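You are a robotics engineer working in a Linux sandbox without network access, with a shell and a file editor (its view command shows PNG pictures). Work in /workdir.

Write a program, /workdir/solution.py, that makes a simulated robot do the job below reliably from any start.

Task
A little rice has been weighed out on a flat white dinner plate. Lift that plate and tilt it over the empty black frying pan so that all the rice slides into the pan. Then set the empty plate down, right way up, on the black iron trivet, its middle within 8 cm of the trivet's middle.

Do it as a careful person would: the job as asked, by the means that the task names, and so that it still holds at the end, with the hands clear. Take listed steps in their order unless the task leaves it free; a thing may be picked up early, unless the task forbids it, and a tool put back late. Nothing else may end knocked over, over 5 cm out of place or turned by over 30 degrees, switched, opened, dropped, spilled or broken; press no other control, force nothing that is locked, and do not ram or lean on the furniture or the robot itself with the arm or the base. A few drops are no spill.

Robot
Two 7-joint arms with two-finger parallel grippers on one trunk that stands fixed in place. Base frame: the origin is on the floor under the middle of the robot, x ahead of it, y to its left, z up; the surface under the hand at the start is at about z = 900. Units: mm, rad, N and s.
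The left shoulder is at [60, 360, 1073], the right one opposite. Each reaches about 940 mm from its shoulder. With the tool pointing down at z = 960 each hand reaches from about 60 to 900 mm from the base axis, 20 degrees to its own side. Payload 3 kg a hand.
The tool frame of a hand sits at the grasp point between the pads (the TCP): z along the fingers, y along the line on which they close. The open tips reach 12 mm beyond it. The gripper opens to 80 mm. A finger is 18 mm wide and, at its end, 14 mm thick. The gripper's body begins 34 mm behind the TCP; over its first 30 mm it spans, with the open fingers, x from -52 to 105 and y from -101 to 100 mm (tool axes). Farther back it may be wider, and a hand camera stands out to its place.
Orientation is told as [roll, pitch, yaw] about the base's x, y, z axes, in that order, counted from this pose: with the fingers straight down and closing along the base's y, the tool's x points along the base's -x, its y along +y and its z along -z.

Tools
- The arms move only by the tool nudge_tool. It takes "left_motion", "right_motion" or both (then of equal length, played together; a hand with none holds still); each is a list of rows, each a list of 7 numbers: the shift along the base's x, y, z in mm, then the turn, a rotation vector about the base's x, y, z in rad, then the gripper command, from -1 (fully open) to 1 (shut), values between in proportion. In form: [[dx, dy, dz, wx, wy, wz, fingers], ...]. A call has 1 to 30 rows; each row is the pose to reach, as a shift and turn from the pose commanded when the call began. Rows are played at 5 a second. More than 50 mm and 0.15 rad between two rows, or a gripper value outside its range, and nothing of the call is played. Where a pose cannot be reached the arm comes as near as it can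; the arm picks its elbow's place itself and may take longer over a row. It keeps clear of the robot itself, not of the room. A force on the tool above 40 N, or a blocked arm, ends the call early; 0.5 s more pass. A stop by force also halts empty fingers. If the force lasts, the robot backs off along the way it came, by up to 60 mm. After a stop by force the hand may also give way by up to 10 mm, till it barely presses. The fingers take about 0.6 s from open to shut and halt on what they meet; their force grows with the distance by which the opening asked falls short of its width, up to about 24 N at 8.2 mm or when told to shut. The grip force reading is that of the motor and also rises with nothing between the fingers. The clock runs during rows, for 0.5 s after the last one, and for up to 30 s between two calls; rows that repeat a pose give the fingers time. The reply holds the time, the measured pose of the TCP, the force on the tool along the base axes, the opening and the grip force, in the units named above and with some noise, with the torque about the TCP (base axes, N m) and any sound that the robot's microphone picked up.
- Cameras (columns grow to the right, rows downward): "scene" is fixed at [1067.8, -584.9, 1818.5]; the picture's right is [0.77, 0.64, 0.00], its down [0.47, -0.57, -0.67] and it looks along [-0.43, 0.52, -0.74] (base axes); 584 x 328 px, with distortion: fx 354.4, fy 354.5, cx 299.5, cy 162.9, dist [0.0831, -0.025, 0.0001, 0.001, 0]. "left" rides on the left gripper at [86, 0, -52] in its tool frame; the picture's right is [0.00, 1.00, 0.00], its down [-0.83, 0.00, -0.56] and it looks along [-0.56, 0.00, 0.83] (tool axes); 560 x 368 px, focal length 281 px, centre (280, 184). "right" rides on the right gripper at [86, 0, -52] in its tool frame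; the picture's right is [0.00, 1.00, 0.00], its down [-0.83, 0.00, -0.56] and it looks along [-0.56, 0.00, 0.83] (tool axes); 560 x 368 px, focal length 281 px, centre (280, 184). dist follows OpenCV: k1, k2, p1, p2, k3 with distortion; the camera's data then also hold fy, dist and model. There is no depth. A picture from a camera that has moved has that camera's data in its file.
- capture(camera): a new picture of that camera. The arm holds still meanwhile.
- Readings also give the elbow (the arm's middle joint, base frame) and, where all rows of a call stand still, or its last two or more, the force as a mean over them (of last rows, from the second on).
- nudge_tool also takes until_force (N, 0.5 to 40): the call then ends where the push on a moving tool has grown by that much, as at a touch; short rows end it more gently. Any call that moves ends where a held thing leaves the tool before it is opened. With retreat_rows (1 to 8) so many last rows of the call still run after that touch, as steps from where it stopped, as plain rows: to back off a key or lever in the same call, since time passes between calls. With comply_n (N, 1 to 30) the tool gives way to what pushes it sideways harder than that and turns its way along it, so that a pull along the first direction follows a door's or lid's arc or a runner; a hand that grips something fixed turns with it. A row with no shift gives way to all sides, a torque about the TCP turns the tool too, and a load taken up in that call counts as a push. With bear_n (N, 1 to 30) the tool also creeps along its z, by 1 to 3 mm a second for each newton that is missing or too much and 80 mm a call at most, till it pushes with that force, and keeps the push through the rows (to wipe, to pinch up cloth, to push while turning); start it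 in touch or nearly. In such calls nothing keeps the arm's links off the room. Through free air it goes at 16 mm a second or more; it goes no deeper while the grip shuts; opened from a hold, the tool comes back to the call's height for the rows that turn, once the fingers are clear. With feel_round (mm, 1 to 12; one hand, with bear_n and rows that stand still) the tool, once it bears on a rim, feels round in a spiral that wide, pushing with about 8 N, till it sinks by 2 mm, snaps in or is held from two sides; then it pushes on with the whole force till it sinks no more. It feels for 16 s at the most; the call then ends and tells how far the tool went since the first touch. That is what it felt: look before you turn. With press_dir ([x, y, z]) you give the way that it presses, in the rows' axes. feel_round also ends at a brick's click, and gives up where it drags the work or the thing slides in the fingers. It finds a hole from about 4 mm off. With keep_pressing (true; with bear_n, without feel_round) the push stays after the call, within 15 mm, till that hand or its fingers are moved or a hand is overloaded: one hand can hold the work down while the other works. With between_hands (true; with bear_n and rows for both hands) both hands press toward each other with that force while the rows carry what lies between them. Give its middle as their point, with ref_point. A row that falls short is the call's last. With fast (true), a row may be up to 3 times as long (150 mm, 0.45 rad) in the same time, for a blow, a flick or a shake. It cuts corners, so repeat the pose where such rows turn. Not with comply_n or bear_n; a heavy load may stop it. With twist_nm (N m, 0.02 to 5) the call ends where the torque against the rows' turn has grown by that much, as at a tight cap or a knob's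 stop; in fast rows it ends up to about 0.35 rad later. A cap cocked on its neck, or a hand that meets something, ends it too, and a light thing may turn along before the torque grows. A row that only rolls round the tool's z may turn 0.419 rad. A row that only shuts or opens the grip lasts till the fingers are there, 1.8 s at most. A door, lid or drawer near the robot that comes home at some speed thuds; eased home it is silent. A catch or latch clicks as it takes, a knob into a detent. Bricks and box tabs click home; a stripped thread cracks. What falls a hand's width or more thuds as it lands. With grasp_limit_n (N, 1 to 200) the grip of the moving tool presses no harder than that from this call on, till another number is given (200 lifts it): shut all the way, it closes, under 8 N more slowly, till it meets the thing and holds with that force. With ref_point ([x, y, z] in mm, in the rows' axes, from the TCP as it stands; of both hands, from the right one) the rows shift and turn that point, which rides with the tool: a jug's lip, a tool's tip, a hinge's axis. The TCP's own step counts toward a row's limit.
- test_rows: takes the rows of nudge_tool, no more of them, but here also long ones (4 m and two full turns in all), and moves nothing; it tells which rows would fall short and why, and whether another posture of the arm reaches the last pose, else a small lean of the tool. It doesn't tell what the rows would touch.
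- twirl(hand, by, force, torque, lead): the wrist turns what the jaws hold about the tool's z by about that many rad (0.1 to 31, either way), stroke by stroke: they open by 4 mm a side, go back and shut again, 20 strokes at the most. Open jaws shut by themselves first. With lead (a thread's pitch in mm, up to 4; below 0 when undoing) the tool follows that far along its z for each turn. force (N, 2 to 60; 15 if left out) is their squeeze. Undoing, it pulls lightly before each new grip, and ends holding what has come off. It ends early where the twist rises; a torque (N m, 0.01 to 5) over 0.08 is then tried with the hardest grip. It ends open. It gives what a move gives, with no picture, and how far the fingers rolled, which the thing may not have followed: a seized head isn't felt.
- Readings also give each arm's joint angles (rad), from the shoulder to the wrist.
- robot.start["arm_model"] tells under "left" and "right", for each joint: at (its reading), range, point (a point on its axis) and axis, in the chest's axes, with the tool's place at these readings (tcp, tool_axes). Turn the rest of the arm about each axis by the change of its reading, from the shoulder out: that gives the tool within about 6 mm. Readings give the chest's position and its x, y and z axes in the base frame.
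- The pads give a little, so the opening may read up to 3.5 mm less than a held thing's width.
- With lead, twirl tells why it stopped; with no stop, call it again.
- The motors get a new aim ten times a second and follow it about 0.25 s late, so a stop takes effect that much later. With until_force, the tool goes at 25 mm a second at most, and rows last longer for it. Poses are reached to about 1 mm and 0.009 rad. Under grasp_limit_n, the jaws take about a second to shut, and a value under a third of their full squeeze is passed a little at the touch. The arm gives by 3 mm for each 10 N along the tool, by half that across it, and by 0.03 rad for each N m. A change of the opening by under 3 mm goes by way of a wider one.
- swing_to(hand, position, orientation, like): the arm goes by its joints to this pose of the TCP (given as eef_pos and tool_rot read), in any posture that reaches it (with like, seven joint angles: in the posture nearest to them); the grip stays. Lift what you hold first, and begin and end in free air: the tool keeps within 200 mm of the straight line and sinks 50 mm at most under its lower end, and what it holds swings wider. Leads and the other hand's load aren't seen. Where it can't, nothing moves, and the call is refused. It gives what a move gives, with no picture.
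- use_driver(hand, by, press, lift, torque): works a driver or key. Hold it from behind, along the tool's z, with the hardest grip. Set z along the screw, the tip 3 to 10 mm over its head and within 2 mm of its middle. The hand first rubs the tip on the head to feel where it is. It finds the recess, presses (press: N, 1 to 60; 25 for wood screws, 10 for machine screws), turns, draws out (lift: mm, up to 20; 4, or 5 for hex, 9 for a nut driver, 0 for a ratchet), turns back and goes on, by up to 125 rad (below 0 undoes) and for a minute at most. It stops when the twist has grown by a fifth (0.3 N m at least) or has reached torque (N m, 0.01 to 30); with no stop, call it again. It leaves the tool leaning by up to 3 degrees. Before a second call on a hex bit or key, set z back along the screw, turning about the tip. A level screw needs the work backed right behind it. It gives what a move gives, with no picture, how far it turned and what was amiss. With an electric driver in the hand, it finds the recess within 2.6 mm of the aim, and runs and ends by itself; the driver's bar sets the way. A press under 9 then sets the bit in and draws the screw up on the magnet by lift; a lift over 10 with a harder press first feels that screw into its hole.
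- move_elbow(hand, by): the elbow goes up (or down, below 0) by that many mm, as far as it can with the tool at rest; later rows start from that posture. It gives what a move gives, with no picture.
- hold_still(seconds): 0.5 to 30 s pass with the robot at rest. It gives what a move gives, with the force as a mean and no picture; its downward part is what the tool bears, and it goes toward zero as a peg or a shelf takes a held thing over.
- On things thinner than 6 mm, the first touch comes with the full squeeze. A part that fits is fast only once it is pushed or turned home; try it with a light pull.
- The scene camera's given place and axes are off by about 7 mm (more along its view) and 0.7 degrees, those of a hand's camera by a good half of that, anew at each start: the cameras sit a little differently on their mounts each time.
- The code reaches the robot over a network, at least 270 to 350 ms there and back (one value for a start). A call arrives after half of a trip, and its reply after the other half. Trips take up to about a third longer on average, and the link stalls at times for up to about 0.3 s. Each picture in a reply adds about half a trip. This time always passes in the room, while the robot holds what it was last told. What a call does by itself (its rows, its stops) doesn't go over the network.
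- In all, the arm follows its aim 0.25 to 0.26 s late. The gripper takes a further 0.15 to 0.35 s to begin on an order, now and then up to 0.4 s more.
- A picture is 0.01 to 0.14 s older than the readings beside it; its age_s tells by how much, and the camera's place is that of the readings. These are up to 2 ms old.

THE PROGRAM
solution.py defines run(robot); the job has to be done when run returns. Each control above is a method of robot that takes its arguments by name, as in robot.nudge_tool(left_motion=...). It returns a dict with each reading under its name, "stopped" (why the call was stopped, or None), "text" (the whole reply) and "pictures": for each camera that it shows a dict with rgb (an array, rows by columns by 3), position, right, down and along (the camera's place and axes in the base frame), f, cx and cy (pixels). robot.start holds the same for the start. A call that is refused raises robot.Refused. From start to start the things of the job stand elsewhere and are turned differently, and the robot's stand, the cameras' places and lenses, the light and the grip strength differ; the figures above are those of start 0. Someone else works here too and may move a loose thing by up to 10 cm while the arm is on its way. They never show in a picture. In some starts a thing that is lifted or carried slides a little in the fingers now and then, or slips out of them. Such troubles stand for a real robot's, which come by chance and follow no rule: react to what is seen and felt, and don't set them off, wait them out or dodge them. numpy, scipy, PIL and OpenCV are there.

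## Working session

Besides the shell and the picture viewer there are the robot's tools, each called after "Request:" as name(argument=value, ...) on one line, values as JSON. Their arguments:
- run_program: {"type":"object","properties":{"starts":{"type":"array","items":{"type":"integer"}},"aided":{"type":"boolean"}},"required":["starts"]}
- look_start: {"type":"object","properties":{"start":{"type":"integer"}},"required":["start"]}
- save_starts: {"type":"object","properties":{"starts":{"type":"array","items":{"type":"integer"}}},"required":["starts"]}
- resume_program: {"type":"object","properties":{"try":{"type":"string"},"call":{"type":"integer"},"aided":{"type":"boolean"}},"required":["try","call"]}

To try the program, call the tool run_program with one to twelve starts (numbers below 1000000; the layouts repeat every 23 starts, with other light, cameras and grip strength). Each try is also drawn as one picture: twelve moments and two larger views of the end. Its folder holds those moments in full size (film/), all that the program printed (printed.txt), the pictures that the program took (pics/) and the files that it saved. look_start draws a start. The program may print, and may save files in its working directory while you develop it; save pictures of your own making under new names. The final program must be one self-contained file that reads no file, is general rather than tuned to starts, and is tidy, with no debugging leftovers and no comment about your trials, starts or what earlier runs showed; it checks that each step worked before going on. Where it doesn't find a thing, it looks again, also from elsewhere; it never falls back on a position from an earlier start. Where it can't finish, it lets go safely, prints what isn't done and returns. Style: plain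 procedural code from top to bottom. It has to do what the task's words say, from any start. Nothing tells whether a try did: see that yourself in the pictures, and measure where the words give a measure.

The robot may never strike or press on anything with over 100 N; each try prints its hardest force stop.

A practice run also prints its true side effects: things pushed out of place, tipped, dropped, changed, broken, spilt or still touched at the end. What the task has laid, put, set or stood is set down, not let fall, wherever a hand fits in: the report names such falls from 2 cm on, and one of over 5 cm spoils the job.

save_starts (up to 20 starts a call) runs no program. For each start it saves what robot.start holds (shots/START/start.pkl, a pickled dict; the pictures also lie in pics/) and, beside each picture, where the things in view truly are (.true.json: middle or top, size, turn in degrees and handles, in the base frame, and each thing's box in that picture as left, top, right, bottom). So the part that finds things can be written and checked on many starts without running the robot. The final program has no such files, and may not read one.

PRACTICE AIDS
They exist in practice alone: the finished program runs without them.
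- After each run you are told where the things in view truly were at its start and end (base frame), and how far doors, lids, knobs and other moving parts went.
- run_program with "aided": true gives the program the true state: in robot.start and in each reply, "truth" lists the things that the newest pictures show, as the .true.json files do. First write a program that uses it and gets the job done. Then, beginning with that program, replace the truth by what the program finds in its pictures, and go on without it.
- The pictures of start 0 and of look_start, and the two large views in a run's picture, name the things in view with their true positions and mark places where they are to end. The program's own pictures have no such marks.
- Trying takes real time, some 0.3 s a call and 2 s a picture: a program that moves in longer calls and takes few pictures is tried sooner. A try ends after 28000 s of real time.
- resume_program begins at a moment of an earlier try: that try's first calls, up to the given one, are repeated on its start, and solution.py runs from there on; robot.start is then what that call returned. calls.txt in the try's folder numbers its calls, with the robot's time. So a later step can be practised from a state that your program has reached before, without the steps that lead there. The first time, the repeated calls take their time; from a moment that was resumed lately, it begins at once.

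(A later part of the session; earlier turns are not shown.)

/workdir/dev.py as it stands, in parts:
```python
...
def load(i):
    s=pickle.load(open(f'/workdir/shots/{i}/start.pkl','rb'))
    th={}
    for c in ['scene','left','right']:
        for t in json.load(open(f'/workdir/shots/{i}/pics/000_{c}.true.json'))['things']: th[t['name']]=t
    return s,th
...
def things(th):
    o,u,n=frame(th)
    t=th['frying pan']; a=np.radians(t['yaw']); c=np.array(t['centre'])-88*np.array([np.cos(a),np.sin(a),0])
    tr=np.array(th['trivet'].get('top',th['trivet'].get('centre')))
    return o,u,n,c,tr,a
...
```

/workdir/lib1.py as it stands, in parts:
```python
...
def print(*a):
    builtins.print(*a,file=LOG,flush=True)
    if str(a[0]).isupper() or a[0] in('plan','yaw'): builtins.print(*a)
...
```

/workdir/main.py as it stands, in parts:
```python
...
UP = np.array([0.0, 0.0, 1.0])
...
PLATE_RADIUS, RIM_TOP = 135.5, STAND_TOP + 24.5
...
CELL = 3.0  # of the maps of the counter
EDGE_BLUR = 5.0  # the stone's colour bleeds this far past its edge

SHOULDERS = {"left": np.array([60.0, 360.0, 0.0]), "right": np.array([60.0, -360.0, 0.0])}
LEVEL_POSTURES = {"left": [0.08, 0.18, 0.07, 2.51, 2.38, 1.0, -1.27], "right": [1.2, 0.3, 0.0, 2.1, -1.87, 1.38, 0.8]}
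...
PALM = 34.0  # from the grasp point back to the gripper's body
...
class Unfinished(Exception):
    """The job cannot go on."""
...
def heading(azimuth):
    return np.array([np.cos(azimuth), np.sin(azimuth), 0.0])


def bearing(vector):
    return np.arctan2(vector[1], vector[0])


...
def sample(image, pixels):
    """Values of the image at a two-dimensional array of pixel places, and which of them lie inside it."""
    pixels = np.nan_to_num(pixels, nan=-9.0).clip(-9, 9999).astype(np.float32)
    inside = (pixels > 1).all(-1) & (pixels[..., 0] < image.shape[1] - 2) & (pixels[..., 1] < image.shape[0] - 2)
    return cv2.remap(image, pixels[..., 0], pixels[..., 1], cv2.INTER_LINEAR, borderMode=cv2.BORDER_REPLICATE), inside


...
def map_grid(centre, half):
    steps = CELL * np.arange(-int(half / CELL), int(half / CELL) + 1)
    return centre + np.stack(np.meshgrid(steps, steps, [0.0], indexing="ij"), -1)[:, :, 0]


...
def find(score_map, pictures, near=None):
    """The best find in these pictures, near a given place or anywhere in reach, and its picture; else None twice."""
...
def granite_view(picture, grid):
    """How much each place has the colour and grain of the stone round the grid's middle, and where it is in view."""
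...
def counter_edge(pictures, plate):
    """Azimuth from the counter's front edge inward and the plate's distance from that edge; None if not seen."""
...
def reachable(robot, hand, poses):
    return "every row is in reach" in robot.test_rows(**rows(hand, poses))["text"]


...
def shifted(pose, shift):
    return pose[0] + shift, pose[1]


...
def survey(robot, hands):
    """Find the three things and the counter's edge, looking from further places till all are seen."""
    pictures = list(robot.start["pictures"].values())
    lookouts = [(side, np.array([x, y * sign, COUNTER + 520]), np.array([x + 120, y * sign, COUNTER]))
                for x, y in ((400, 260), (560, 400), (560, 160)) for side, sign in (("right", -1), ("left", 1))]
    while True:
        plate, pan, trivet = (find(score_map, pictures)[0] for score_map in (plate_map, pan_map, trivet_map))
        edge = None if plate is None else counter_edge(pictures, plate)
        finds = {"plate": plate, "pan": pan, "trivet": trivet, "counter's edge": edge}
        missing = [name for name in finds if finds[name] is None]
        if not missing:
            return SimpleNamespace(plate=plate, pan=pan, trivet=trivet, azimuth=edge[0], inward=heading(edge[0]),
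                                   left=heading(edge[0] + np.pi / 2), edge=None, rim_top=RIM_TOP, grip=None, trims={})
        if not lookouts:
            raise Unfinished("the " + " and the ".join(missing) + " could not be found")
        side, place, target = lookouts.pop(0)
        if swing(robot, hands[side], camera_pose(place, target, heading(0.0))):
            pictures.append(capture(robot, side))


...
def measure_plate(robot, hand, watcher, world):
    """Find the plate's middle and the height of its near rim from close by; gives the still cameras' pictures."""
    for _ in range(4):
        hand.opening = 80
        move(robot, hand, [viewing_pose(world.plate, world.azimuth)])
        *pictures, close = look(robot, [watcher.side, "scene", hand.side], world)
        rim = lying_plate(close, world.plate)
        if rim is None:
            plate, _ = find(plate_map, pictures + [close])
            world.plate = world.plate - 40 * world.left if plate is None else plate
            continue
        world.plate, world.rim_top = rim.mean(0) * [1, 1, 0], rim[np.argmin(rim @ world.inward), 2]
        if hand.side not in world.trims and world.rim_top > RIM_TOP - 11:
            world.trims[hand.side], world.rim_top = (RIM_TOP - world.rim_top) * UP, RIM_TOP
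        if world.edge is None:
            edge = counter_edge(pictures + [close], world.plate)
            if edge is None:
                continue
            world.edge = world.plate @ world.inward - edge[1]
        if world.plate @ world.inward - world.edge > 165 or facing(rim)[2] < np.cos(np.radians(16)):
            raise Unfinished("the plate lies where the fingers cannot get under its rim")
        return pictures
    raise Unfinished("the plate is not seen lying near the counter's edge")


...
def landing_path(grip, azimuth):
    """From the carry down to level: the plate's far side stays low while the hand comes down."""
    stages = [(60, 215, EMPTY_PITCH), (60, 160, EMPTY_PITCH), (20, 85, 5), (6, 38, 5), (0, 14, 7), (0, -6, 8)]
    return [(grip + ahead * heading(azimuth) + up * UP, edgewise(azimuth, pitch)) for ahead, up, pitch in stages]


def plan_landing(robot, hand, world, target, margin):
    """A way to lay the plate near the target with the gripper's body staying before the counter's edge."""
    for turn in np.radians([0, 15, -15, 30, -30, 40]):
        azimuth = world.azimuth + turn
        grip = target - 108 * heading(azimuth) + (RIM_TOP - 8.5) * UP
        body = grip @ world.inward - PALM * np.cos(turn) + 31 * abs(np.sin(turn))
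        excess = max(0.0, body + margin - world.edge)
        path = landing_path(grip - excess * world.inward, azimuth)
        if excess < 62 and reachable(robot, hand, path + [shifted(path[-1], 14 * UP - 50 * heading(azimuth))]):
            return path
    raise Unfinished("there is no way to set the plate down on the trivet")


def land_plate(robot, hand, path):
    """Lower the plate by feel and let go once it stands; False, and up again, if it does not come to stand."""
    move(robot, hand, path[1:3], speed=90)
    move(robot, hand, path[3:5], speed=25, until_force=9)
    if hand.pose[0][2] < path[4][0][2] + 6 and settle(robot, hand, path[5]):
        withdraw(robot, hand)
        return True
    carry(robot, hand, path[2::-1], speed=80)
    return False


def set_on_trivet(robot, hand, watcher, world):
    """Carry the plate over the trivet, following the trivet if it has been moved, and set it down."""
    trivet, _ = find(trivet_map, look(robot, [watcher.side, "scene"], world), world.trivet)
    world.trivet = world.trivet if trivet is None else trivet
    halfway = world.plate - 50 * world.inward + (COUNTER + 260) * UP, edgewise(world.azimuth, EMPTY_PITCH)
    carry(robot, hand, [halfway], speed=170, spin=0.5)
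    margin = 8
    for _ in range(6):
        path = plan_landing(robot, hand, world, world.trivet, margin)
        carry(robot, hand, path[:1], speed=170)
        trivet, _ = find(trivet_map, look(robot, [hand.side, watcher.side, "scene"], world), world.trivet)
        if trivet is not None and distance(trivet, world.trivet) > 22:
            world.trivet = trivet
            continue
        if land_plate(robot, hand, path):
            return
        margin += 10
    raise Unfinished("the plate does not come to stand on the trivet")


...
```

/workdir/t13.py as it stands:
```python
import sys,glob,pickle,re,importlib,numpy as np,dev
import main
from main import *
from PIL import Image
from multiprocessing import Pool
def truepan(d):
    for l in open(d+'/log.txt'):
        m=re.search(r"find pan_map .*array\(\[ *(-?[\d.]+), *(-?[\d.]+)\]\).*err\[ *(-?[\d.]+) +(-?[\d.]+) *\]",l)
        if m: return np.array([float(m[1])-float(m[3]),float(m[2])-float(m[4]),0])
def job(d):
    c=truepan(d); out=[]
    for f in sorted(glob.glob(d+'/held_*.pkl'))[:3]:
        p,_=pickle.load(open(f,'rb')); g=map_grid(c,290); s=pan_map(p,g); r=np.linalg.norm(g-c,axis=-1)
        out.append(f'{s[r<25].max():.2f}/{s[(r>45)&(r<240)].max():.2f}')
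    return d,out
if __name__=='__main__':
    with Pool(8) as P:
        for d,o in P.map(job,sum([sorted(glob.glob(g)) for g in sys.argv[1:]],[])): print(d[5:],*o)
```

```bash
cd /workdir && cat t18.py; echo ------; cat t19.py; echo -----; cat t17.py; echo ----; cat t12.py; echo ----; cat t20.py
```

```text
from t13 import *
import json
def pics_of(d):
    ps=sorted(glob.glob(d+'/pics/*.png')); return [(p.split('/')[-1][:-4],dev.loadpic(p)) for p in ps[:6]]
def trueplate(d):
    for l in open(d+'/log.txt'):
        m=re.search(r"find plate_map .*array\(\[ *(-?[\d.]+), *(-?[\d.]+)\]\).*err\[ *(-?[\d.]+) +(-?[\d.]+) *\]",l)
        if m: return np.array([float(m[1])-float(m[3]),float(m[2])-float(m[4]),0])
if __name__=='__main__':
  rows_=[]
  for d in sys.argv[1:]:
    c=trueplate(d); row=[]; n=heading(np.radians(-45)); u=heading(np.radians(45))
    for nm,p in pics_of(d):
        cen,_=find(plate_map,[p],c); e=counter_edge([p],c)
        print(d[5:],nm,None if cen is None else (cen-c)[:2].round(), e and (round(np.degrees(e[0]),1),e[1]))
        if cen is None or nm in('000_left','000_right','000_scene'): continue
        U,N=np.meshgrid(np.arange(480,-480,-1.6),np.arange(-40,-260,-1.6)); P=cen+U[...,None]*u+N[...,None]*n
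        rgb=sample(p['rgb'].astype(np.float32),project(p,P+900*UP))[0]
        g,seen=granite_view(p,map_grid(cen,540)); gv=sample(g,((P-cen)[...,1::-1]+540)/CELL)[0]
        rgb=(rgb*2.2).clip(0,255); rgb[62,::6]=(0,255,0); gv=np.repeat(gv[...,None]*255,3,2); gv[62,::6]=(0,255,0)
        row.append(np.vstack([rgb,gv]))
    rows_.append(np.hstack(row+[row[0]*0]*(3-len(row))))
  Image.fromarray(np.vstack(rows_).astype(np.uint8)).save('m0.png')
------
from t18 import *
src=open('main.py').read(); a=src.index('def counter_edge'); b=src.index('def held_plate')
code=src[a:b].replace('np.r_[-480:-150:6, 150:480:6]','np.arange(-480,480,6)').replace('if votes.max() > 0.25 ** 2 else None','+ (np.sqrt(votes.max()),)').replace('def counter_edge','def edge2'); exec(code)
def job(d):
    c=trueplate(d); P=pics_of(d); az=0 if abs(c[0]-588)<4 else -45
    close=P[5][1]; rim=lying_plate(close,c)
    if rim is None: return None
    m=rim.mean(0)*[1,1,0]; e=edge2([close],m); e0=edge2([p for _,p in P[:3]],c); n=heading(np.radians(az))
    cen,_=find(plate_map,[close],m)
    return np.degrees(e[0])-az, e[1], e[2], (m-c)@n-e[1], (cen-c)@n-e[1], np.degrees(e0[0])-az, e0[2]
def job2(k):
    s,th=dev.load(k); o,u,n,c,tr,a=dev.things(th); e=edge2(list(s['pictures'].values()),o); e1=counter_edge(list(s['pictures'].values()),o)
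    return np.degrees(e[0]-bearing(n)),e[2],np.degrees(e1[0]-bearing(n))
if __name__=='__main__':
    ds=[d for g in('runs/018_*','runs/019_*','runs/021_*','runs/022_*','runs/026_*') for d in sorted(glob.glob(g))]
    with Pool(8) as P: A=np.array([r for r in P.map(job,ds) if r]); B=np.array(P.map(job2,list(range(40))+list(range(200,240))))
    np.set_printoptions(precision=2,suppress=True,linewidth=170)
    for j,nm in enumerate('az dist vote edge_rim edge_map az0 vote0'.split()): print(nm,len(A),A[:,j].mean().round(2),A[:,j].std().round(2),np.sort(A[:,j])[[0,1,2,-3,-2,-1]])
    for j,nm in enumerate('survey_az vote old_az'.split()): print(nm,B[:,j].mean().round(2),B[:,j].std().round(2),np.sort(B[:,j])[[0,1,2,-3,-2,-1]])
-----
from t13 import *
import time
class R:
    class Refused(Exception): pass
    def __init__(s,st): s.start=st
    def swing_to(s,**k): raise s.Refused()
def job5(k):
    s,th=dev.load(k); o,u,n,c,tr,a=dev.things(th); pics=list(s['pictures'].values())
    c0=np.array([600.,0,0]); g=map_grid(c0,800); area=np.linalg.norm(g-c0,axis=-1)<650; out=[]
    for m,t in((plate_map,o),(pan_map,c),(trivet_map,tr)):
        S=np.max([m(p,g) for p in pics],0); r=np.linalg.norm((g-t)[...,:2],axis=-1)
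        out+=[S[r<45].max(),S[area&(r>70)].max()]
    hands={side:SimpleNamespace(side=side,pose=measured_pose(s,side),opening=80,reply=s) for side in SHOULDERS}
    t0=time.process_time()
    try:
        w=survey(R(s),hands); out+=[distance(w.plate,o),distance(w.pan,c),distance(w.trivet,tr),abs(np.degrees(w.azimuth-bearing(n))),choose_hands(hands,w)[0].side=='right',time.process_time()-t0]
    except Unfinished as e: print(k,e); out+=[np.nan]*6
    return out
if __name__=='__main__':
    ks=list(range(200,240))
    with Pool(8) as P: A=np.array(P.map(job5,ks),float)
    np.set_printoptions(precision=2,suppress=True,linewidth=160)
    for j,nm in enumerate('plate_true plate_false pan_true pan_false triv_true triv_false e_plate e_pan e_triv e_az right time'.split()):
        o=np.argsort(A[:,j]); o=o[:4] if 'true' in nm else o[::-1][:4]
        print(nm,A[o,j],[ks[i] for i in o])
----
import sys,glob,re,dev,numpy as np
from PIL import Image,ImageDraw
tiles=[]
for d in sum([sorted(glob.glob(g)) for g in sys.argv[1:]],[]):
    pics=sorted(p for p in glob.glob(d+'/pics/*.png') if 'scene' not in p)
    last=pics[-1]; side=last.split('_')[-1]
    other=[p for p in pics if not p.endswith(side)][-1]
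    T=Image.new('RGB',(900,296))
    for k,p in enumerate((last,other)): T.paste(Image.open(p).convert('RGB').resize((450,296),Image.LANCZOS),(450*k,0))
    ImageDraw.Draw(T).text((3,3),d[5:],fill='yellow'); tiles.append(T)
W=Image.new('RGB',(1800,296*((len(tiles)+1)//2)))
for j,T in enumerate(tiles): W.paste(T,(900*(j%2),296*(j//2)))
W.save('m1.png')
----
import re,glob,numpy as np
R=[]
for d in sorted(glob.glob('runs/01[6-9]_*')+glob.glob('runs/02[0-9]_*')):
    try: L=open(d+'/log.txt').read().split('\n')
    except: continue
    for i,l in enumerate(L):
        m=re.match(r' *(\d+) (\w+) +t *([\d.]+) .* pit *(-?\d+) Fz *(-?[\d.]+) T *(-?[\d.]+) w *([\d.]+) f *(\d+) \| tilt *(\d+) dist *([\d.]+)',l)
        if m and m[2] in('go_over_pan','take_plate','check_level') and int(m[4])<-3 and float(m[10])<150:
            h=re.match(r' +HELD \((-?\d+), (\d+)',L[i+1]); 
            R.append((d,float(m[5]),float(m[6]),float(m[7]),int(m[8]),int(m[9]),float(m[10]),int(h[1]) if h else np.nan,int(h[2]) if h else np.nan))
A=np.array([r[1:] for r in R]); print(len(A))
np.set_printoptions(precision=3,suppress=True,linewidth=170)
for lo,hi in((98,103),(103,106),(106,110),(110,115),(115,120),(120,150)):
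    s=(A[:,5]>=lo)&(A[:,5]<hi)
    if s.any(): print(lo,hi,s.sum(),'T',A[s,1].mean().round(3),A[s,1].std().round(3),'F',A[s,0].mean().round(2),'w',np.percentile(A[s,2],[0,50,100]),'droop',np.nanpercentile(A[s,6],[0,50,100]),'seen depth',np.nanpercentile(A[s,7],[0,10,50,90,100]))
for r in R:
    if r[6]>109.5: print(r)
```

```bash
cd /workdir && cat runs/025_start100/log.txt | cut -c1-200
```

```text
cat: runs/025_start100/log.txt: No such file or directory
```

```bash
cd /workdir && python t12.py 'runs/025_*' && echo ok
```

```text
ok
```

View /workdir/m1.png

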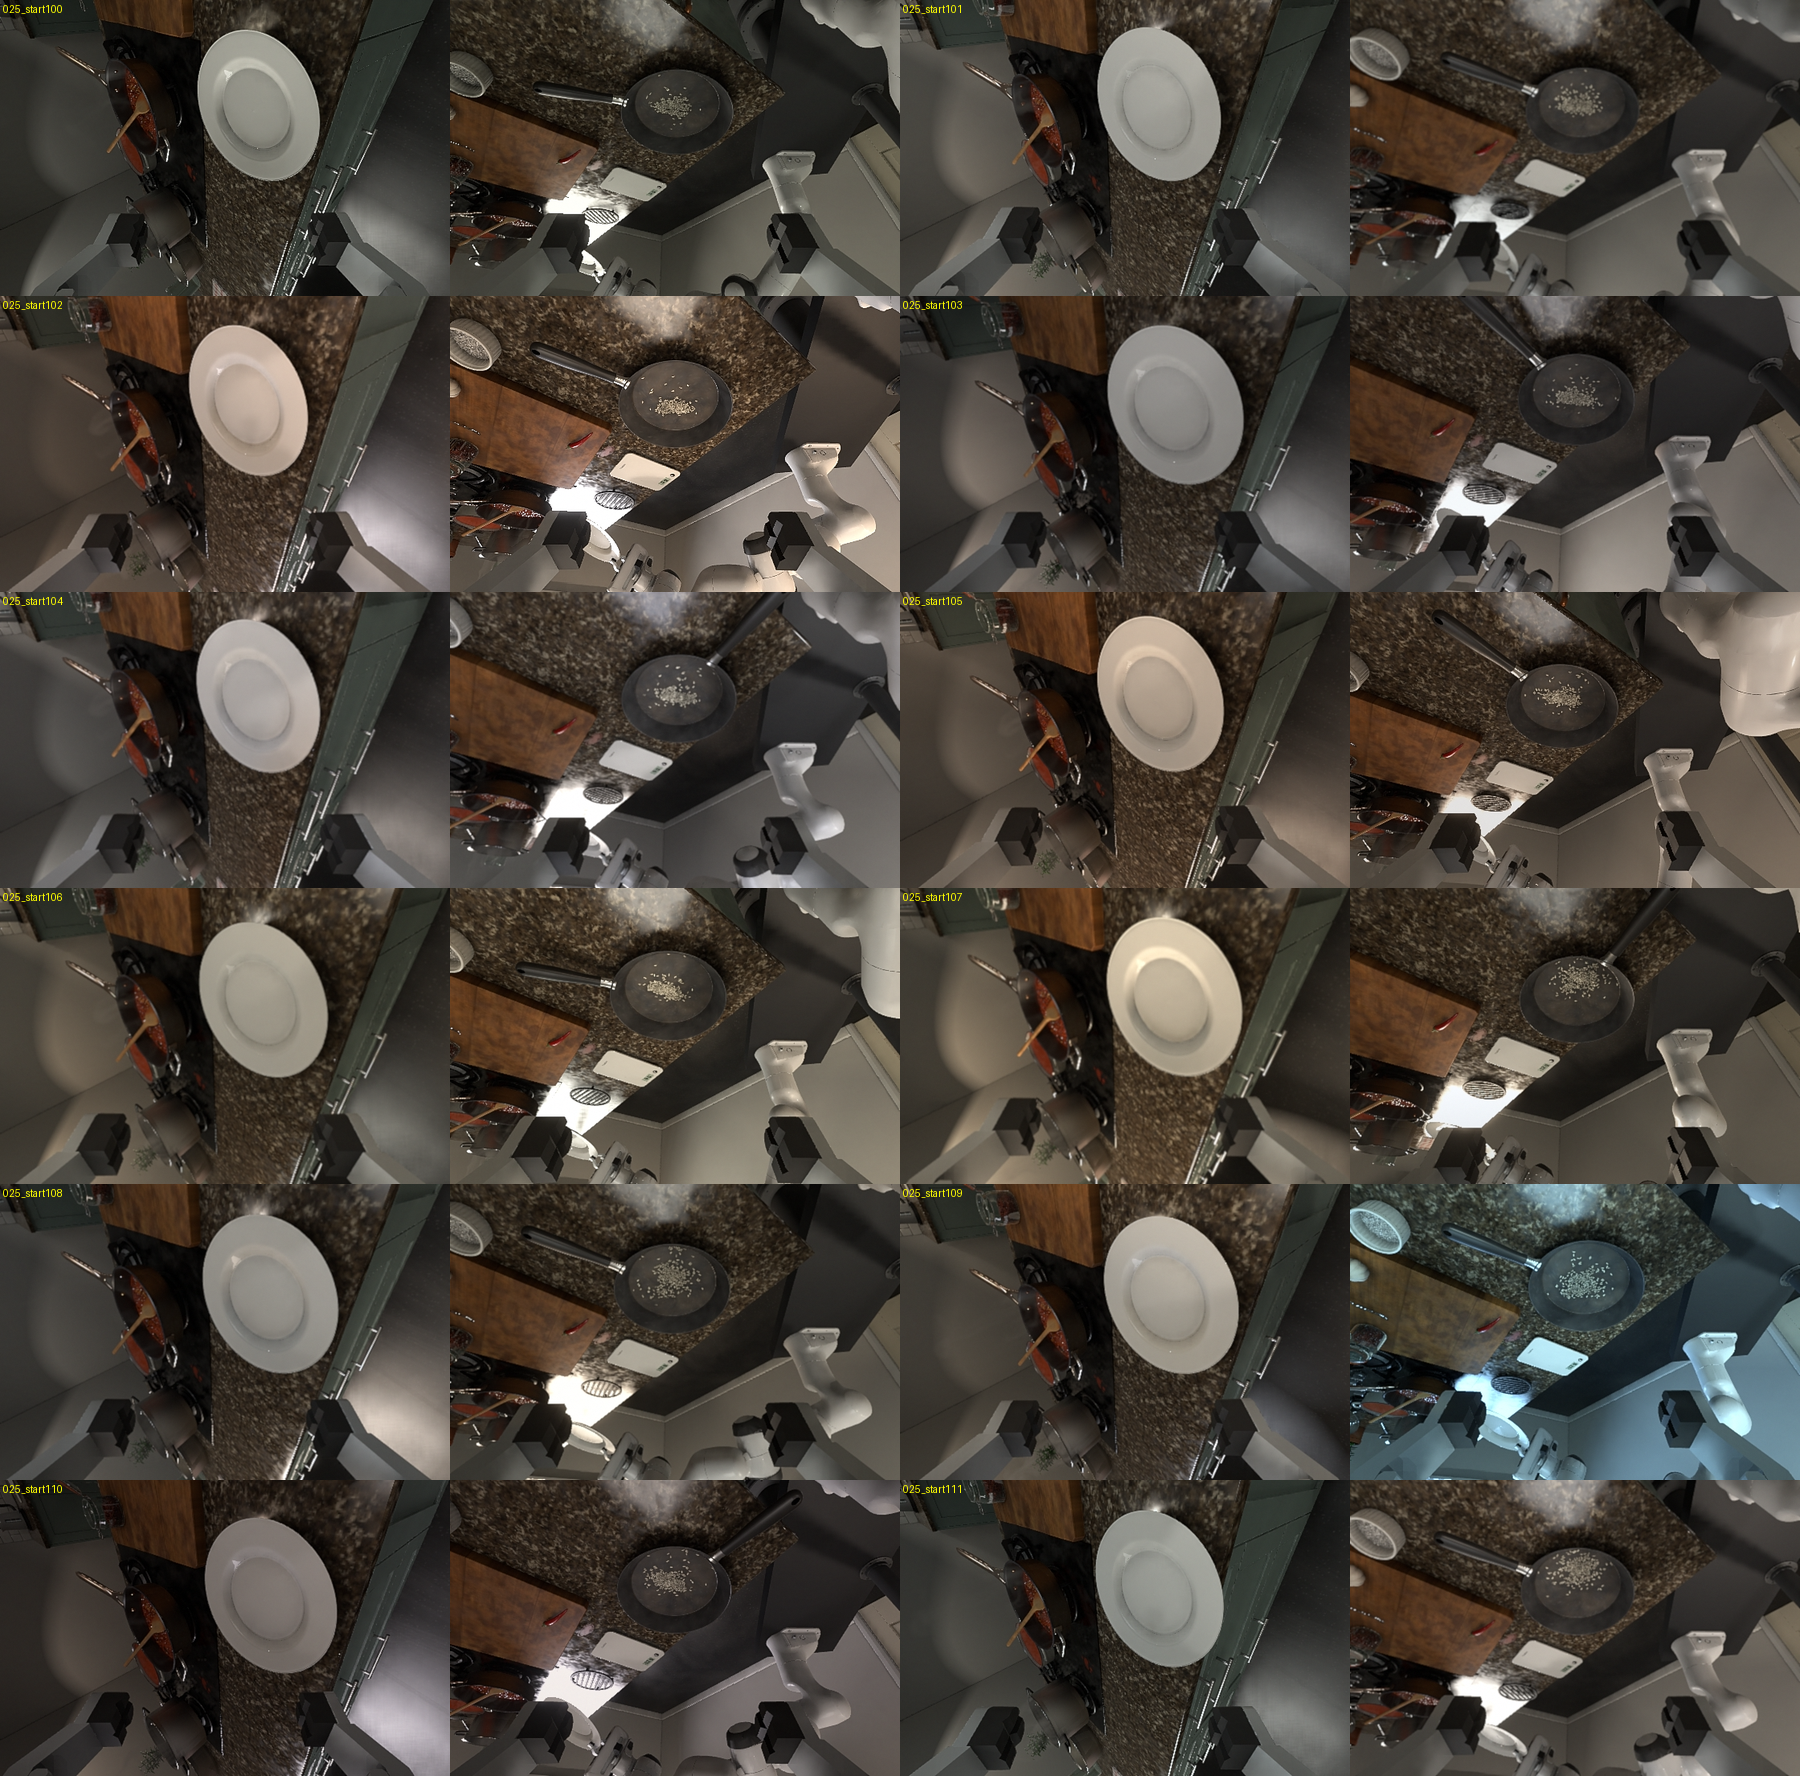

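```bash
cd /workdir && ls runs/025_start100 runs/025_start100/pics runs/026_start100; cat runs/025_start100/printed.txt; cat runs/025_start100/calls.txt | cut -c1-160 | head -120
```

```text
runs/025_start100:
calls.txt
film
film.png
pics
printed.txt
solution.py

runs/025_start100/pics:
000_left.json
000_left.png
000_right.json
000_right.png
000_scene.json
000_scene.png
005_right.json
005_right.png
006_scene.json
006_scene.png
007_left.json
007_left.png
010_right.json
010_right.png
011_scene.json
011_scene.png
024_right.json
024_right.png
028_right.json
028_right.png
030_right.json
030_right.png
038_right.json
038_right.png
039_right.json
039_right.png
040_scene.json
040_scene.png
049_right.json
049_right.png
050_scene.json
050_scene.png
051_left.json
051_left.png
053_right.json
053_right.png
054_scene.json
054_scene.png
067_right.json
067_right.png
068_right.json
068_right.png
069_scene.json
069_scene.png
074_left.json
074_left.png
075_right.json
075_right.png
076_scene.json
076_scene.png
079_left.json
079_left.png
080_right.json
080_right.png
081_scene.json
081_scene.png
093_left.json
093_left.png

runs/026_start100:
calls.txt
film
film.png
held_019_right.pkl
held_022_right.pkl
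held_024_right.pkl
held_029_right.pkl
log.txt
pics
printed.txt
rice_029_right.pkl
solution.py
Taking the plate anew: the plate slipped out of the fingers.
Done.
1 8.5 s swing_to
2 11.2 s swing_to
3 12.6 s nudge_tool
4 12.9 s capture
5 13.4 s capture
6 13.8 s capture
7 18.6 s nudge_tool
8 18.9 s capture
9 19.4 s capture
10 22.2 s nudge_tool
11 24.0 s nudge_tool
12 26.4 s nudge_tool
13 28.2 s nudge_tool
14 29.6 s nudge_tool
15 31.6 s nudge_tool
16 34.2 s nudge_tool
17 36.8 s nudge_tool
18 39.6 s nudge_tool
19 39.9 s capture
20 40.7 s test_rows
21 43.8 s nudge_tool
22 44.0 s capture
23 47.6 s nudge_tool
24 47.9 s capture
25 53.1 s nudge_tool
26 59.3 s nudge_tool
27 61.7 s nudge_tool
28 66.1 s nudge_tool
29 66.4 s capture
30 67.0 s capture
31 67.5 s capture
32 71.2 s nudge_tool
33 73.0 s nudge_tool
34 75.3 s nudge_tool
35 75.6 s test_rows
36 77.6 s nudge_tool
37 79.8 s nudge_tool
38 80.1 s capture
39 80.6 s capture
40 81.0 s capture
41 84.4 s nudge_tool
42 84.7 s capture
43 85.2 s capture
44 88.0 s nudge_tool
45 89.6 s nudge_tool
46 91.4 s nudge_tool
47 93.2 s nudge_tool
48 94.6 s nudge_tool
49 96.8 s nudge_tool
50 98.7 s nudge_tool
51 101.3 s nudge_tool
52 103.9 s nudge_tool
53 104.2 s capture
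54 104.9 s capture
55 105.3 s capture
56 108.5 s nudge_tool
57 108.8 s test_rows
58 113.2 s nudge_tool
59 113.5 s capture
60 114.0 s capture
61 114.4 s capture
62 115.1 s test_rows
63 117.2 s nudge_tool
64 117.5 s capture
65 117.9 s capture
66 118.4 s capture
67 121.7 s nudge_tool
68 125.5 s nudge_tool
69 128.0 s nudge_tool
70 129.4 s nudge_tool
71 132.0 s nudge_tool
72 134.2 s nudge_tool
73 134.5 s test_rows
74 136.5 s nudge_tool
75 139.4 s nudge_tool
76 139.7 s capture
```

```bash
cd /workdir && cut -c1-190 runs/026_start100/log.txt; cat t9.py; python t9.py 'runs/022_*' ; python t9.py 'runs/026_*'
```

```text
      find plate_map ['0', '0', '0'] (array([699., 150.]), None) err[0. 0.]
      find pan_map ['0', '0', '0'] (array([ 456., -198.]), None) err[  1.6 -14.6]
      find trivet_map ['0', '0', '0'] (array([930., 420.]), None) err[-7. -1.]
      find plate_map ['0'] (array([696., 138.]), None) err[ -3. -12.]
      find plate_map ['0'] (array([693., 153.]), None) err[-6.  3.]
      find plate_map ['0'] (array([699., 150.]), None) err[0. 0.]
      edge (np.float64(-43.9), np.float64(134.0))
  1 swing            t  7.1 [ 407. -476. 1344.] pit  90 Fz  0.0 T 0.02 w80.0 f  0 | tilt  0 dist 805.6 side-530
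      joints [ 0.5 -0.6 -0.6  1.9 -0.1  1.8 -1.4]
  2 swing            t  9.8 [ 500.  217. 1190.] pit  45 Fz  0.4 T-0.01 w79.9 f  0 | tilt  0 dist 334.5 side-91
      joints [-0.5 -0.8  0.6  2.5  1.2  1.   0.3]
  3 measure_plate    t 11.2 [ 500.  217. 1190.] pit  45 Fz -0.9 T 0.01 w79.9 f  0 | tilt  0 dist 334.5 side-90
      find plate_map ['006_left'] (array([705., 147.]), '006_left') err[ 6. -3.]
      lying (array([708.2, 148.5, 938.3]), 'tilt', 1, 'err[ 9.2 -1.5]')
      find plate_map ['004_right'] (array([696.2, 145.5]), '004_right') err[-2.8 -4.5]
      find plate_map ['005_scene'] (array([696.2, 136.5]), '005_scene') err[ -2.8 -13.5]
      find plate_map ['006_left'] (array([705.2, 148.5]), '006_left') err[ 6.2 -1.5]
      edge (np.float64(-44.7), np.float64(137.0))
      find plate_map ['004_right'] (array([696.2, 145.5]), '004_right') err[-2.8 -4.5]
      find plate_map ['005_scene'] (array([696.2, 136.5]), '005_scene') err[ -2.8 -13.5]
  7 approach_plate   t 17.0 [594. 258. 954.] pit  12 Fz  0.4 T-0.02 w15.9 f  0 | tilt  0 dist 152.9 side  5
      find plate_map ['008_right'] (array([693.2, 142.5]), '008_right') err[-5.8 -7.5]
      find plate_map ['009_scene'] (array([696.2, 136.5]), '009_scene') err[ -2.8 -13.5]
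 10 draw_plate_out   t 20.6 [625. 229. 943.] pit  12 Fz -0.2 T 0.02 w15.9 f  0 | tilt  0 dist 108.9 side  5
 11 draw_plate_out   t 22.4 [624. 229. 942.] pit  12 Fz  0.5 T-0.06 w 2.9 f 30 | tilt  1 dist 109.1 side  5
 12 draw_plate_out   t 24.8 [605. 287. 943.] pit  12 Fz -0.7 T-0.04 w 2.9 f 30 | tilt  1 dist 109.5 side  6
 13 grip_deep        t 26.6 [605. 287. 944.] pit  12 Fz  0.0 T 0.00 w17.9 f  0 | tilt  0 dist 109.0 side  6
 14 grip_deep        t 28.0 [606. 286. 936.] pit   3 Fz  0.3 T-0.02 w17.9 f  0 | tilt  0 dist 107.0 side  6
 15 grip_deep        t 30.1 [619. 274. 934.] pit   3 Fz  0.3 T 0.03 w17.9 f  0 | tilt  0 dist  98.9 side  5
 16 grip_deep        t 32.4 [619. 274. 933.] pit   4 Fz -0.8 T-0.64 w 7.3 f 30 | tilt  4 dist 101.3 side  4
 17 take_plate       t 35.2 [619. 273. 973.] pit  -3 Fz -5.9 T-0.61 w 7.3 f 30 | tilt 11 dist 101.7 side  4
 18 take_plate       t 37.8 [ 619.  274. 1041.] pit  -6 Fz -5.3 T-0.64 w 7.3 f 30 | tilt 14 dist 101.5 side  4
      HELD (-14, 131)
      find pan_map ['019_right'] (array([ 465., -186.]), '019_right') err[10.6 -2.6]
 21 go_over_pan      t 41.9 [ 592.  157. 1042.] pit  -6 Fz -7.3 T-0.62 w 6.3 f 30 | tilt  9 dist 105.3 side  4
      HELD (-9, 101)
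 23 go_over_pan      t 45.6 [ 565.   40. 1042.] pit  -6 Fz -6.3 T-0.66 w 6.3 f 30 | tilt  8 dist 105.6 side  3
      HELD (-8, 94)
      find pan_map ['024_right'] (array([ 465., -183.]), '024_right') err[10.6  0.4]
 25 pour_rice        t 50.4 [ 533.  -27. 1120.] pit  45 Fz -6.2 T-0.51 w 3.8 f 30 | tilt 37 dist 107.9 side  4
 26 pour_rice        t 57.1 [ 458. -184. 1178.] pit 104 Fz -6.1 T 0.10 w 3.4 f 29 | tilt 92 dist 108.2 side  4
 27 pour_rice        t 59.5 [ 458. -183. 1177.] pit 104 Fz -6.2 T 0.08 w 3.4 f 30 | tilt 91 dist 109.0 side  3
 28 pour_rice        t 63.9 [ 547.    3. 1155.] pit  25 Fz -6.2 T-0.61 w 4.0 f 30 | tilt 21 dist 114.5 side  3
      HELD (21, 106)
      RICE False
      find trivet_map ['030_right', '031_scene'] (array([951., 417.]), '030_right') err[14. -4.]
 32 set_on_trivet    t 69.8 [ 651.  241. 1159.] pit  25 Fz -6.2 T-0.65 w 4.5 f 30 | tilt 23 dist 114.9 side  4
      LANDING -44 edge -129
 34 set_on_trivet    t 74.5 [ 917.  449. 1149.] pit  25 Fz -7.2 T-0.55 w 5.1 f 30 | tilt 24 dist 114.5 side  3
      find trivet_map ['035_left', '036_right', '037_scene'] (array([930., 414.]), '036_right') err[-7. -7.]
 38 land_plate       t 79.0 [ 888.  478. 1019.] pit   5 Fz -6.2 T-0.67 w 6.3 f 30 | tilt  8 dist 114.4 side  3
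 39 land_plate       t 82.8 [874. 491. 949.] pit   7 Fz -4.7 T-0.55 w 4.0 f 30 | tilt  3 dist 114.6 side  3
 40 settle           t 85.2 [874. 492. 939.] pit   7 Fz -2.4 T-0.52 w 3.0 f 30 | tilt  1 dist 115.4 side  4 stopped in row 8 (left hand): the force on the tool changed by as much as was aske
 41 settle           t 86.6 [874. 491. 939.] pit   8 Fz -3.2 T-0.56 w 3.0 f 30 | tilt  0 dist 115.2 side  4
 42 withdraw         t 88.4 [874. 491. 942.] pit   8 Fz  4.6 T 0.03 w17.0 f  0 | tilt  0 dist 115.5 side  4
 43 withdraw         t 91.4 [838. 526. 947.] pit   8 Fz -0.6 T-0.01 w17.7 f  0 | tilt  0 dist 166.0 side  4
 45 withdraw         t 93.7 [ 828.  536. 1046.] pit   8 Fz  0.2 T 0.02 w17.7 f  0 | tilt  0 dist 213.9 side  4
 46 plate_on_trivet  t 96.5 [ 752.  484. 1190.] pit  45 Fz -0.7 T-0.06 w79.9 f  0 | tilt  0 dist 337.5 side-85
      find plate_map ['047_left'] (array([966., 408.]), '047_left') err[12. -1.]
      lying (array([963.6, 407.8, 943.8]), 'tilt', 1, 'err[ 9.6 -1.2]')
import re,sys,glob
for d in sum([sorted(glob.glob(g)) for g in sys.argv[1:]],[]):
    out=[];F=0
    for l in open(d+'/log.txt'):
        m=re.match(r' *(\d+) (\w+) +t *([\d.]+) .* pit *(-?\d+) .* w *([\d.]+) f *(\d+) \| tilt *(\d+) dist *([\d.]+)',l)
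        if m and int(m[6])>10 and m[2] not in('draw_plate_out',):
            F=F or m[6]; s=f"{m[2][:2]}{m[4]}:{float(m[8]):.0f}"
            if not(out and out[-1].startswith('la') and s.startswith('la')): out.append(s)
    print(d[5:],'f',F,' '.join(out))
022_start40 f 28 gr4:100 ta-3:100 ta-6:100 go-6:100 go-6:100 go-6:100 po45:101 po100:101 po100:108 po25:108 se25:108 se25:109 la5:110 se8:109 se8:109
022_start41 f 28 gr4:100 ta-3:100 ta-6:101 go-6:101 go-6:108 po45:108 po104:108 po104:110 po25:110 se25:110 se25:110 la5:110 se8:111 se7:111
022_start42 f 41 gr4:100 ta-3:100 ta-6:101 go-6:101 go-6:100 po45:101 po104:102 po104:101 po25:102 se25:105 se25:105 la5:106 se7:105 se7:105 se8:105 se8:105 se8:105 se8:105
022_start43 f 25 gr4:100 ta-3:99 ta-6:100 go-6:100 go-6:100 po45:109 po96:114 po96:116 po25:118 se25:118 se25:117 la5:117 se7:122 se7:122
022_start44 f 39 gr4:101 ta-3:101 ta-6:101 go-6:100 go-6:101 go-6:102 po45:101 po104:102 po104:101 po25:102 po104:110 po104:110 po104:117 po25:118 se25:118 se25:118 la5:118 se7:118 se7:118
022_start45 f 24 gr4:101 ta-3:108 ta-6:108 go-6:108 go-6:108 po45:108 po104:110 po104:110 po25:112 se25:112 se25:111 la5:112 se8:113 se8:113
022_start46 f 31 gr4:102 ta-3:102 ta-6:101 go-6:106 go-6:106 po45:107 po104:109 po104:109 po25:110 se25:110 se25:110 la5:110 se8:111 se8:111 se8:111 se8:110
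022_start47 f 30 gr4:102 ta-3:102 ta-6:102 go-6:102 go-6:102 po45:102 po104:103 po104:102 po25:104 se25:104 se25:105 la5:105 se8:104 se8:104
022_start48 f 43 gr4:101 ta-3:101 ta-6:100 go-6:100 go-6:101 po45:100 po104:101 po104:101 po25:101 se25:102 se25:102 la5:102 se7:102 se8:102 se8:102 se8:102
022_start49 f 32 gr4:100 ta-3:102 ta-6:100 go-6:100 go-6:101 po45:101 po104:102 po104:106 po25:109 se25:109 se25:109 la5:110 se7:109 se8:109
022_start50 f 38 gr4:100 ta-3:100 ta-6:100 go-6:100 go-6:100 po45:100 po96:100 po96:102 po25:101 se25:102 se25:101 la5:101 se8:102 se8:102 se7:102 se8:102
022_start51 f 44 gr4:101 ta-3:101 ta-6:101 go-6:100 go-6:100 po45:101 po104:100 po104:101 po25:102 se25:101 se25:102 la5:102 se7:102 se8:102 se8:102 se8:102
026_start100 f 30 gr4:101 ta-3:102 ta-6:102 go-6:105 go-6:106 po45:108 po104:108 po104:109 po25:114 se25:115 se25:114 la5:114 se7:115 se8:115
026_start103 f 30 gr4:100 ta-3:100 ta-6:100 go-6:100 go-6:100 po45:100 po104:100 po104:102 po25:105 se25:108 se25:107 la5:108 se25:109 la5:108 se7:109 se7:109
026_start109 f 32 gr4:102 ta-3:103 ta-6:102 go-6:107 go-6:107 po45:108 po100:108 po100:116 po25:123 se25:123 se25:122 la5:123 se24:124 la5:124 se7:125 se7:125 se7:125 se7:125
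026_start110 f 29 gr4:103 ta-3:103 ta-6:104 go-6:106 go-6:107 po45:106 po104:107 po104:108 po25:108 se25:108 se25:108 la5:108 se25:108 la5:109 se25:109 la5:109 se24:109 la4:109 se7:110 se7:110 se7:110 se7:110
```

```bash
cd /workdir && python - <<'EOF'
s=open('main.py').read()
old=s[s.index('def counter_edge'):s.index('def held_plate')]
new='''def counter_edge(pictures, plate, azimuths):
    """Which azimuth leads inward from the counter's front edge, and the plate's distance from it; None if not seen."""
    depths, half = np.arange(40, 300, CELL), 540
    along, across = np.meshgrid(np.arange(-480, 480, 6), depths)
    votes = np.zeros((len(azimuths), len(depths) - 4))
    for picture in pictures:
        centre, _ = find(plate_map, [picture], plate)
        if centre is None:
            continue
        granite, seen = granite_view(picture, map_grid(centre, half))
        for row, azimuth in enumerate(azimuths):
            offsets = along[..., None] * heading(azimuth + np.pi / 2) - across[..., None] * heading(azimuth)
            cells = (offsets[..., 1::-1] + half) / CELL
            value, weight = sample(granite, cells)[0], sample(seen, cells)[0]
            votes[row] += ((value[:-4] - value[4:]) * weight[:-4] * weight[4:]).mean(1).clip(0) ** 2
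    row, column = np.unravel_index(votes.argmax(), votes.shape)
    return (azimuths[row], depths[column + 2] - EDGE_BLUR) if votes.max() > 0.18 ** 2 else None


'''
s=s.replace(old,new)
s=s.replace("""        edge = None if plate is None else counter_edge(pictures, plate)
""","""        edge = None if plate is None else counter_edge(pictures, plate, bearing(plate) + EDGE_SEARCH)
""")
s=s.replace("""EDGE_BLUR = 5.0  # the stone's colour bleeds this far past its edge
""","""EDGE_BLUR = 5.0  # the stone's colour bleeds this far past its edge
EDGE_SEARCH = np.radians(np.arange(-85, 85.1, 0.5))
""")
s=s.replace("""            edge = counter_edge(pictures + [close], world.plate)
""","""            azimuths = [world.azimuth]
            edge = counter_edge([close], world.plate, azimuths) or counter_edge(pictures, world.plate, azimuths)
""")
old=s[s.index('def plan_landing'):s.index('def land_plate')]
new='''def plan_landing(robot, hand, world, extra):
    """A way to lay the plate on the trivet, as near its middle as the gripper's body stays before the counter's edge."""
    for turn in np.radians([0, 15, -15, 30, -30, 40]):
        azimuth = world.azimuth + turn
        grip = world.trivet - 108 * heading(azimuth) + (RIM_TOP - 8.5) * UP
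        overlap = grip @ world.inward - PALM * np.cos(turn) + 31 * abs(np.sin(turn)) - world.edge
        short = min(np.clip(overlap + 16, 0, 48) + extra, 70)
        path = landing_path(grip - short * world.inward, azimuth)
        if overlap < 75 and reachable(robot, hand, path + [shifted(path[-1], 14 * UP - 50 * heading(azimuth))]):
            return path
    raise Unfinished("there is no way to set the plate down on the trivet")


'''
s=s.replace(old,new)
s=s.replace("""    margin = 8
    for _ in range(6):
        path = plan_landing(robot, hand, world, world.trivet, margin)""","""    extra = 0
    for _ in range(6):
        path = plan_landing(robot, hand, world, extra)""")
s=s.replace("        margin += 10\n","        extra += 10\n")
open('main.py','w').write(s)
EOF
awk 'length>120{print FILENAME": "FNR}' main.py; grep -n "LANDING" runs/022_*/log.txt runs/026_*/log.txt | cut -c1-100; cat dev.py | head -60
```

```text
main.py: 690
runs/022_start40/log.txt:55:      LANDING -45 edge -145
runs/022_start41/log.txt:48:      LANDING -45 edge -140
runs/022_start42/log.txt:48:      LANDING -44 edge -145
runs/022_start43/log.txt:51:      LANDING -45 edge -128
runs/022_start44/log.txt:60:      LANDING -31 edge -132
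runs/022_start45/log.txt:48:      LANDING -45 edge -123
runs/022_start46/log.txt:48:      LANDING -46 edge -132
runs/022_start47/log.txt:49:      LANDING -45 edge -138
runs/022_start48/log.txt:48:      LANDING -45 edge -137
runs/022_start49/log.txt:48:      LANDING -44 edge -135
runs/022_start50/log.txt:51:      LANDING -45 edge -141
runs/022_start51/log.txt:50:      LANDING 16 edge -132
runs/026_start100/log.txt:48:      LANDING -44 edge -129
runs/026_start103/log.txt:48:      LANDING -46 edge -129
runs/026_start103/log.txt:54:      LANDING -46 edge -129
runs/026_start109/log.txt:50:      LANDING -45 edge -130
runs/026_start109/log.txt:56:      LANDING -45 edge -130
runs/026_start110/log.txt:48:      LANDING -46 edge -113
runs/026_start110/log.txt:54:      LANDING -46 edge -113
runs/026_start110/log.txt:60:      LANDING -46 edge -113
runs/026_start110/log.txt:66:      LANDING -46 edge -113
import json,pickle,numpy as np,cv2
from scipy.spatial.transform import Rotation as Rot
from PIL import Image
def load(i):
    s=pickle.load(open(f'/workdir/shots/{i}/start.pkl','rb'))
    th={}
    for c in ['scene','left','right']:
        for t in json.load(open(f'/workdir/shots/{i}/pics/000_{c}.true.json'))['things']: th[t['name']]=t
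    return s,th
def loadpic(path):
    p=json.load(open(path[:-4]+'.json'))
    for k in ['position','right','down','along']: p[k]=np.array(p[k])
    p['rgb']=np.array(Image.open(path).convert('RGB'))
    return p
def project(p,P):
    d=np.asarray(P,float)-p['position']
    z=d@p['along']; x=d@p['right']/z; y=d@p['down']/z
    if 'dist' in p and p['dist'] is not None:
        k1,k2,p1,p2,k3=p['dist']; r2=x*x+y*y; g=1+k1*r2+k2*r2**2+k3*r2**3
        x,y=x*g+2*p1*x*y+p2*(r2+2*x*x), y*g+p1*(r2+2*y*y)+2*p2*x*y
    return np.stack([p['cx']+p['f']*x,p['cy']+p.get('fy',p['f'])*y],-1)
def frame(th):
    t=th['dinner plate']; a=np.radians(t['yaw']+90)
    n=np.array([np.cos(a),np.sin(a),0]); u=np.array([-n[1],n[0],0])
    return np.array(t['centre'][:2]+[0.]),u,n
def ortho(p,o,u,n,z,ur=(-600,500),nr=(-250,450),res=1.0):
    U,N=np.meshgrid(np.arange(ur[1],ur[0],-res),np.arange(nr[1],nr[0],-res))
    P=o+U[...,None]*u+N[...,None]*n+np.array([0,0,z])
    q=project(p,P).astype(np.float32)
    return cv2.remap(p['rgb'],q[...,0],q[...,1],cv2.INTER_CUBIC)
def things(th):
    o,u,n=frame(th)
    t=th['frying pan']; a=np.radians(t['yaw']); c=np.array(t['centre'])-88*np.array([np.cos(a),np.sin(a),0])
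    tr=np.array(th['trivet'].get('top',th['trivet'].get('centre')))
    return o,u,n,c,tr,a
class Arm:
    def __init__(s,start,hand):
        m=start['arm_model'][hand]; s.at=np.array(m['at']); s.rng=np.array(m['range'])
        C=np.array(start['chest axes']).T; c=np.array(start['chest position'])
        s.pt=np.array(m['point'])@C.T+c; s.ax=np.array(m['axis'])@C.T; s.ax/=np.linalg.norm(s.ax,axis=1)[:,None]
        s.tcp=C@m['tcp']+c; s.R=C@np.array(m['tool_axes']).T
    def fk(s,q):
        R=np.eye(3); t=np.zeros(3); P=[];A=[]
        for i in range(7):
            P.append(R@s.pt[i]+t); A.append(R@s.ax[i])
            Ri=Rot.from_rotvec(s.ax[i]*(q[i]-s.at[i])).as_matrix()
            t=t+R@(s.pt[i]-Ri@s.pt[i]); R=R@Ri
        return R@s.tcp+t,R@s.R,np.array(P),np.array(A)
    def ik(s,p,R,q0,it=100,m=0.0):
        q=np.array(q0,float)
        for k in range(it):
            x,Rx,P,A=s.fk(q)
            e=np.r_[(p-x)/300,Rot.from_matrix(R@Rx.T).as_rotvec()]
            if np.abs(e).max()<1e-4: break
            J=np.vstack([np.cross(A,x-P).T/300,A.T])
            free=np.ones(7)
            for _ in range(3):
                Jf=J*free
                dq=Jf.T@np.linalg.solve(Jf@Jf.T+1e-3*np.eye(6),e)
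                bad=((q+dq<s.rng[:,0]+m)|(q+dq>s.rng[:,1]-m))&(free>0)&((q<=s.rng[:,0]+m+1e-6)|(q>=s.rng[:,1]-m-1e-6))
```

```bash
cd /workdir && grep -H "MOVED" runs/*/log.txt | cut -c1-120 | head -60; ls -d runs/*/ | wc -l; ls runs/*/log.txt | wc -l; python - <<'EOF'
import dev,numpy as np
for k in range(200,223):
    s,th=dev.load(k); o,u,n,c,tr,a=dev.things(th)
    print(k,k%23,'trivet u,n',round((tr-o)@u),round((tr-o)@n),'pan',round((c-o)@u),round((c-o)@n), list(th) if k==200 else '')
EOF
```

```text
runs/015_start28/log.txt:MOVED kitchen scale [10. -1.  0.]
runs/017_start17/log.txt:MOVED frying pan [ -3.1 -11.2   0. ]
runs/018_start17/log.txt:MOVED frying pan [-17.2 -52.7   0. ]
runs/018_start17/log.txt:MOVED frying pan [ -6.8 -41.8   0. ]
runs/018_start17/log.txt:MOVED frying pan [ -2.4 -37.1   0. ]
runs/018_start17/log.txt:MOVED frying pan [  0.2 -34.3   0. ]
runs/018_start17/log.txt:MOVED frying pan [ -0.2 -36.7   0. ]
runs/018_start17/log.txt:MOVED frying pan [-2.6 -4.6  0. ]
runs/018_start17/log.txt:MOVED frying pan [ -3.5 -10.7   0. ]
106
78
200 16 trivet u,n 322 16 pan -340 82 ['dinner plate', 'frying pan', 'trivet', 'kitchen scale', 'chilli']
201 17 trivet u,n 298 21 pan -340 81 
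202 18 trivet u,n 286 13 pan -339 16 
203 19 trivet u,n 315 -40 pan -340 82 
204 20 trivet u,n 275 -39 pan -430 89 
205 21 trivet u,n 347 6 pan -412 36 
206 22 trivet u,n 322 -9 pan -347 42 
207 0 trivet u,n 310 -18 pan -340 82 
208 1 trivet u,n 312 -18 pan -340 55 
209 2 trivet u,n 285 5 pan -412 71 
210 3 trivet u,n 362 -27 pan -320 74 
211 4 trivet u,n 324 18 pan -384 144 
212 5 trivet u,n 276 -56 pan -468 63 
213 6 trivet u,n 365 27 pan -340 82 
214 7 trivet u,n 304 -25 pan -460 122 
215 8 trivet u,n 360 -23 pan -409 62 
216 9 trivet u,n 346 -4 pan -340 82 
217 10 trivet u,n 279 -18 pan -340 82 
218 11 trivet u,n 298 12 pan -355 -13 
219 12 trivet u,n 329 -25 pan -327 27 
220 13 trivet u,n 276 -1 pan -414 49 
221 14 trivet u,n 312 19 pan -388 56 
222 15 trivet u,n 314 13 pan -334 -13 
```

```bash
cd /workdir && python - <<'EOF'
s=open('main.py').read()
s=s.replace('''    """A way to lay the plate on the trivet, as near its middle as the gripper's body stays before the counter's edge."""''','''    """A way to lay the plate on the trivet, short of its middle where the gripper's body would meet the counter."""''')
open('main.py','w').write(s)
EOF
awk 'length>120{print FILENAME": "FNR}' main.py
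for f in runs/*/log.txt; do echo -n "$(dirname $f | cut -c6-): "; grep -E "approach_plate" $f | sed -E 's/.*dist *([0-9.]+) side *(-?[0-9]+).*/\1,\2/' | tr '\n' ' '; echo; done | column -c 200 | head -50
sed -i 's/counter_edge(pictures, plate)/counter_edge(pictures, plate, azimuths)/' /dev/null; python t17.py
```

```text
plate_true [2.43 2.49 2.74 2.77] [221, 222, 212, 233]
plate_false [0.83 0.82 0.82 0.8 ] [226, 219, 238, 231]
pan_true [1.41 1.47 1.82 1.87] [222, 204, 221, 218]
pan_false [1.2  1.12 0.98 0.95] [222, 209, 227, 229]
triv_true [1.99 2.07 2.09 2.15] [239, 206, 229, 212]
triv_false [1.5  1.45 1.4  1.4 ] [201, 225, 235, 204]
e_plate [27.73 22.14 18.68 16.55] [225, 230, 216, 232]
e_pan [46.02 31.72 31.11 30.29] [227, 237, 204, 225]
e_triv [19.7  16.49 15.3  14.14] [235, 229, 226, 209]
e_az [1.64 0.95 0.82 0.76] [229, 238, 231, 233]
right [1. 1. 0. 0.] [235, 212, 237, 239]
time [5.23 5.21 5.07 4.94] [200, 210, 204, 202]bash: column: command not found
sed: couldn't edit /dev/null: not a regular file
```

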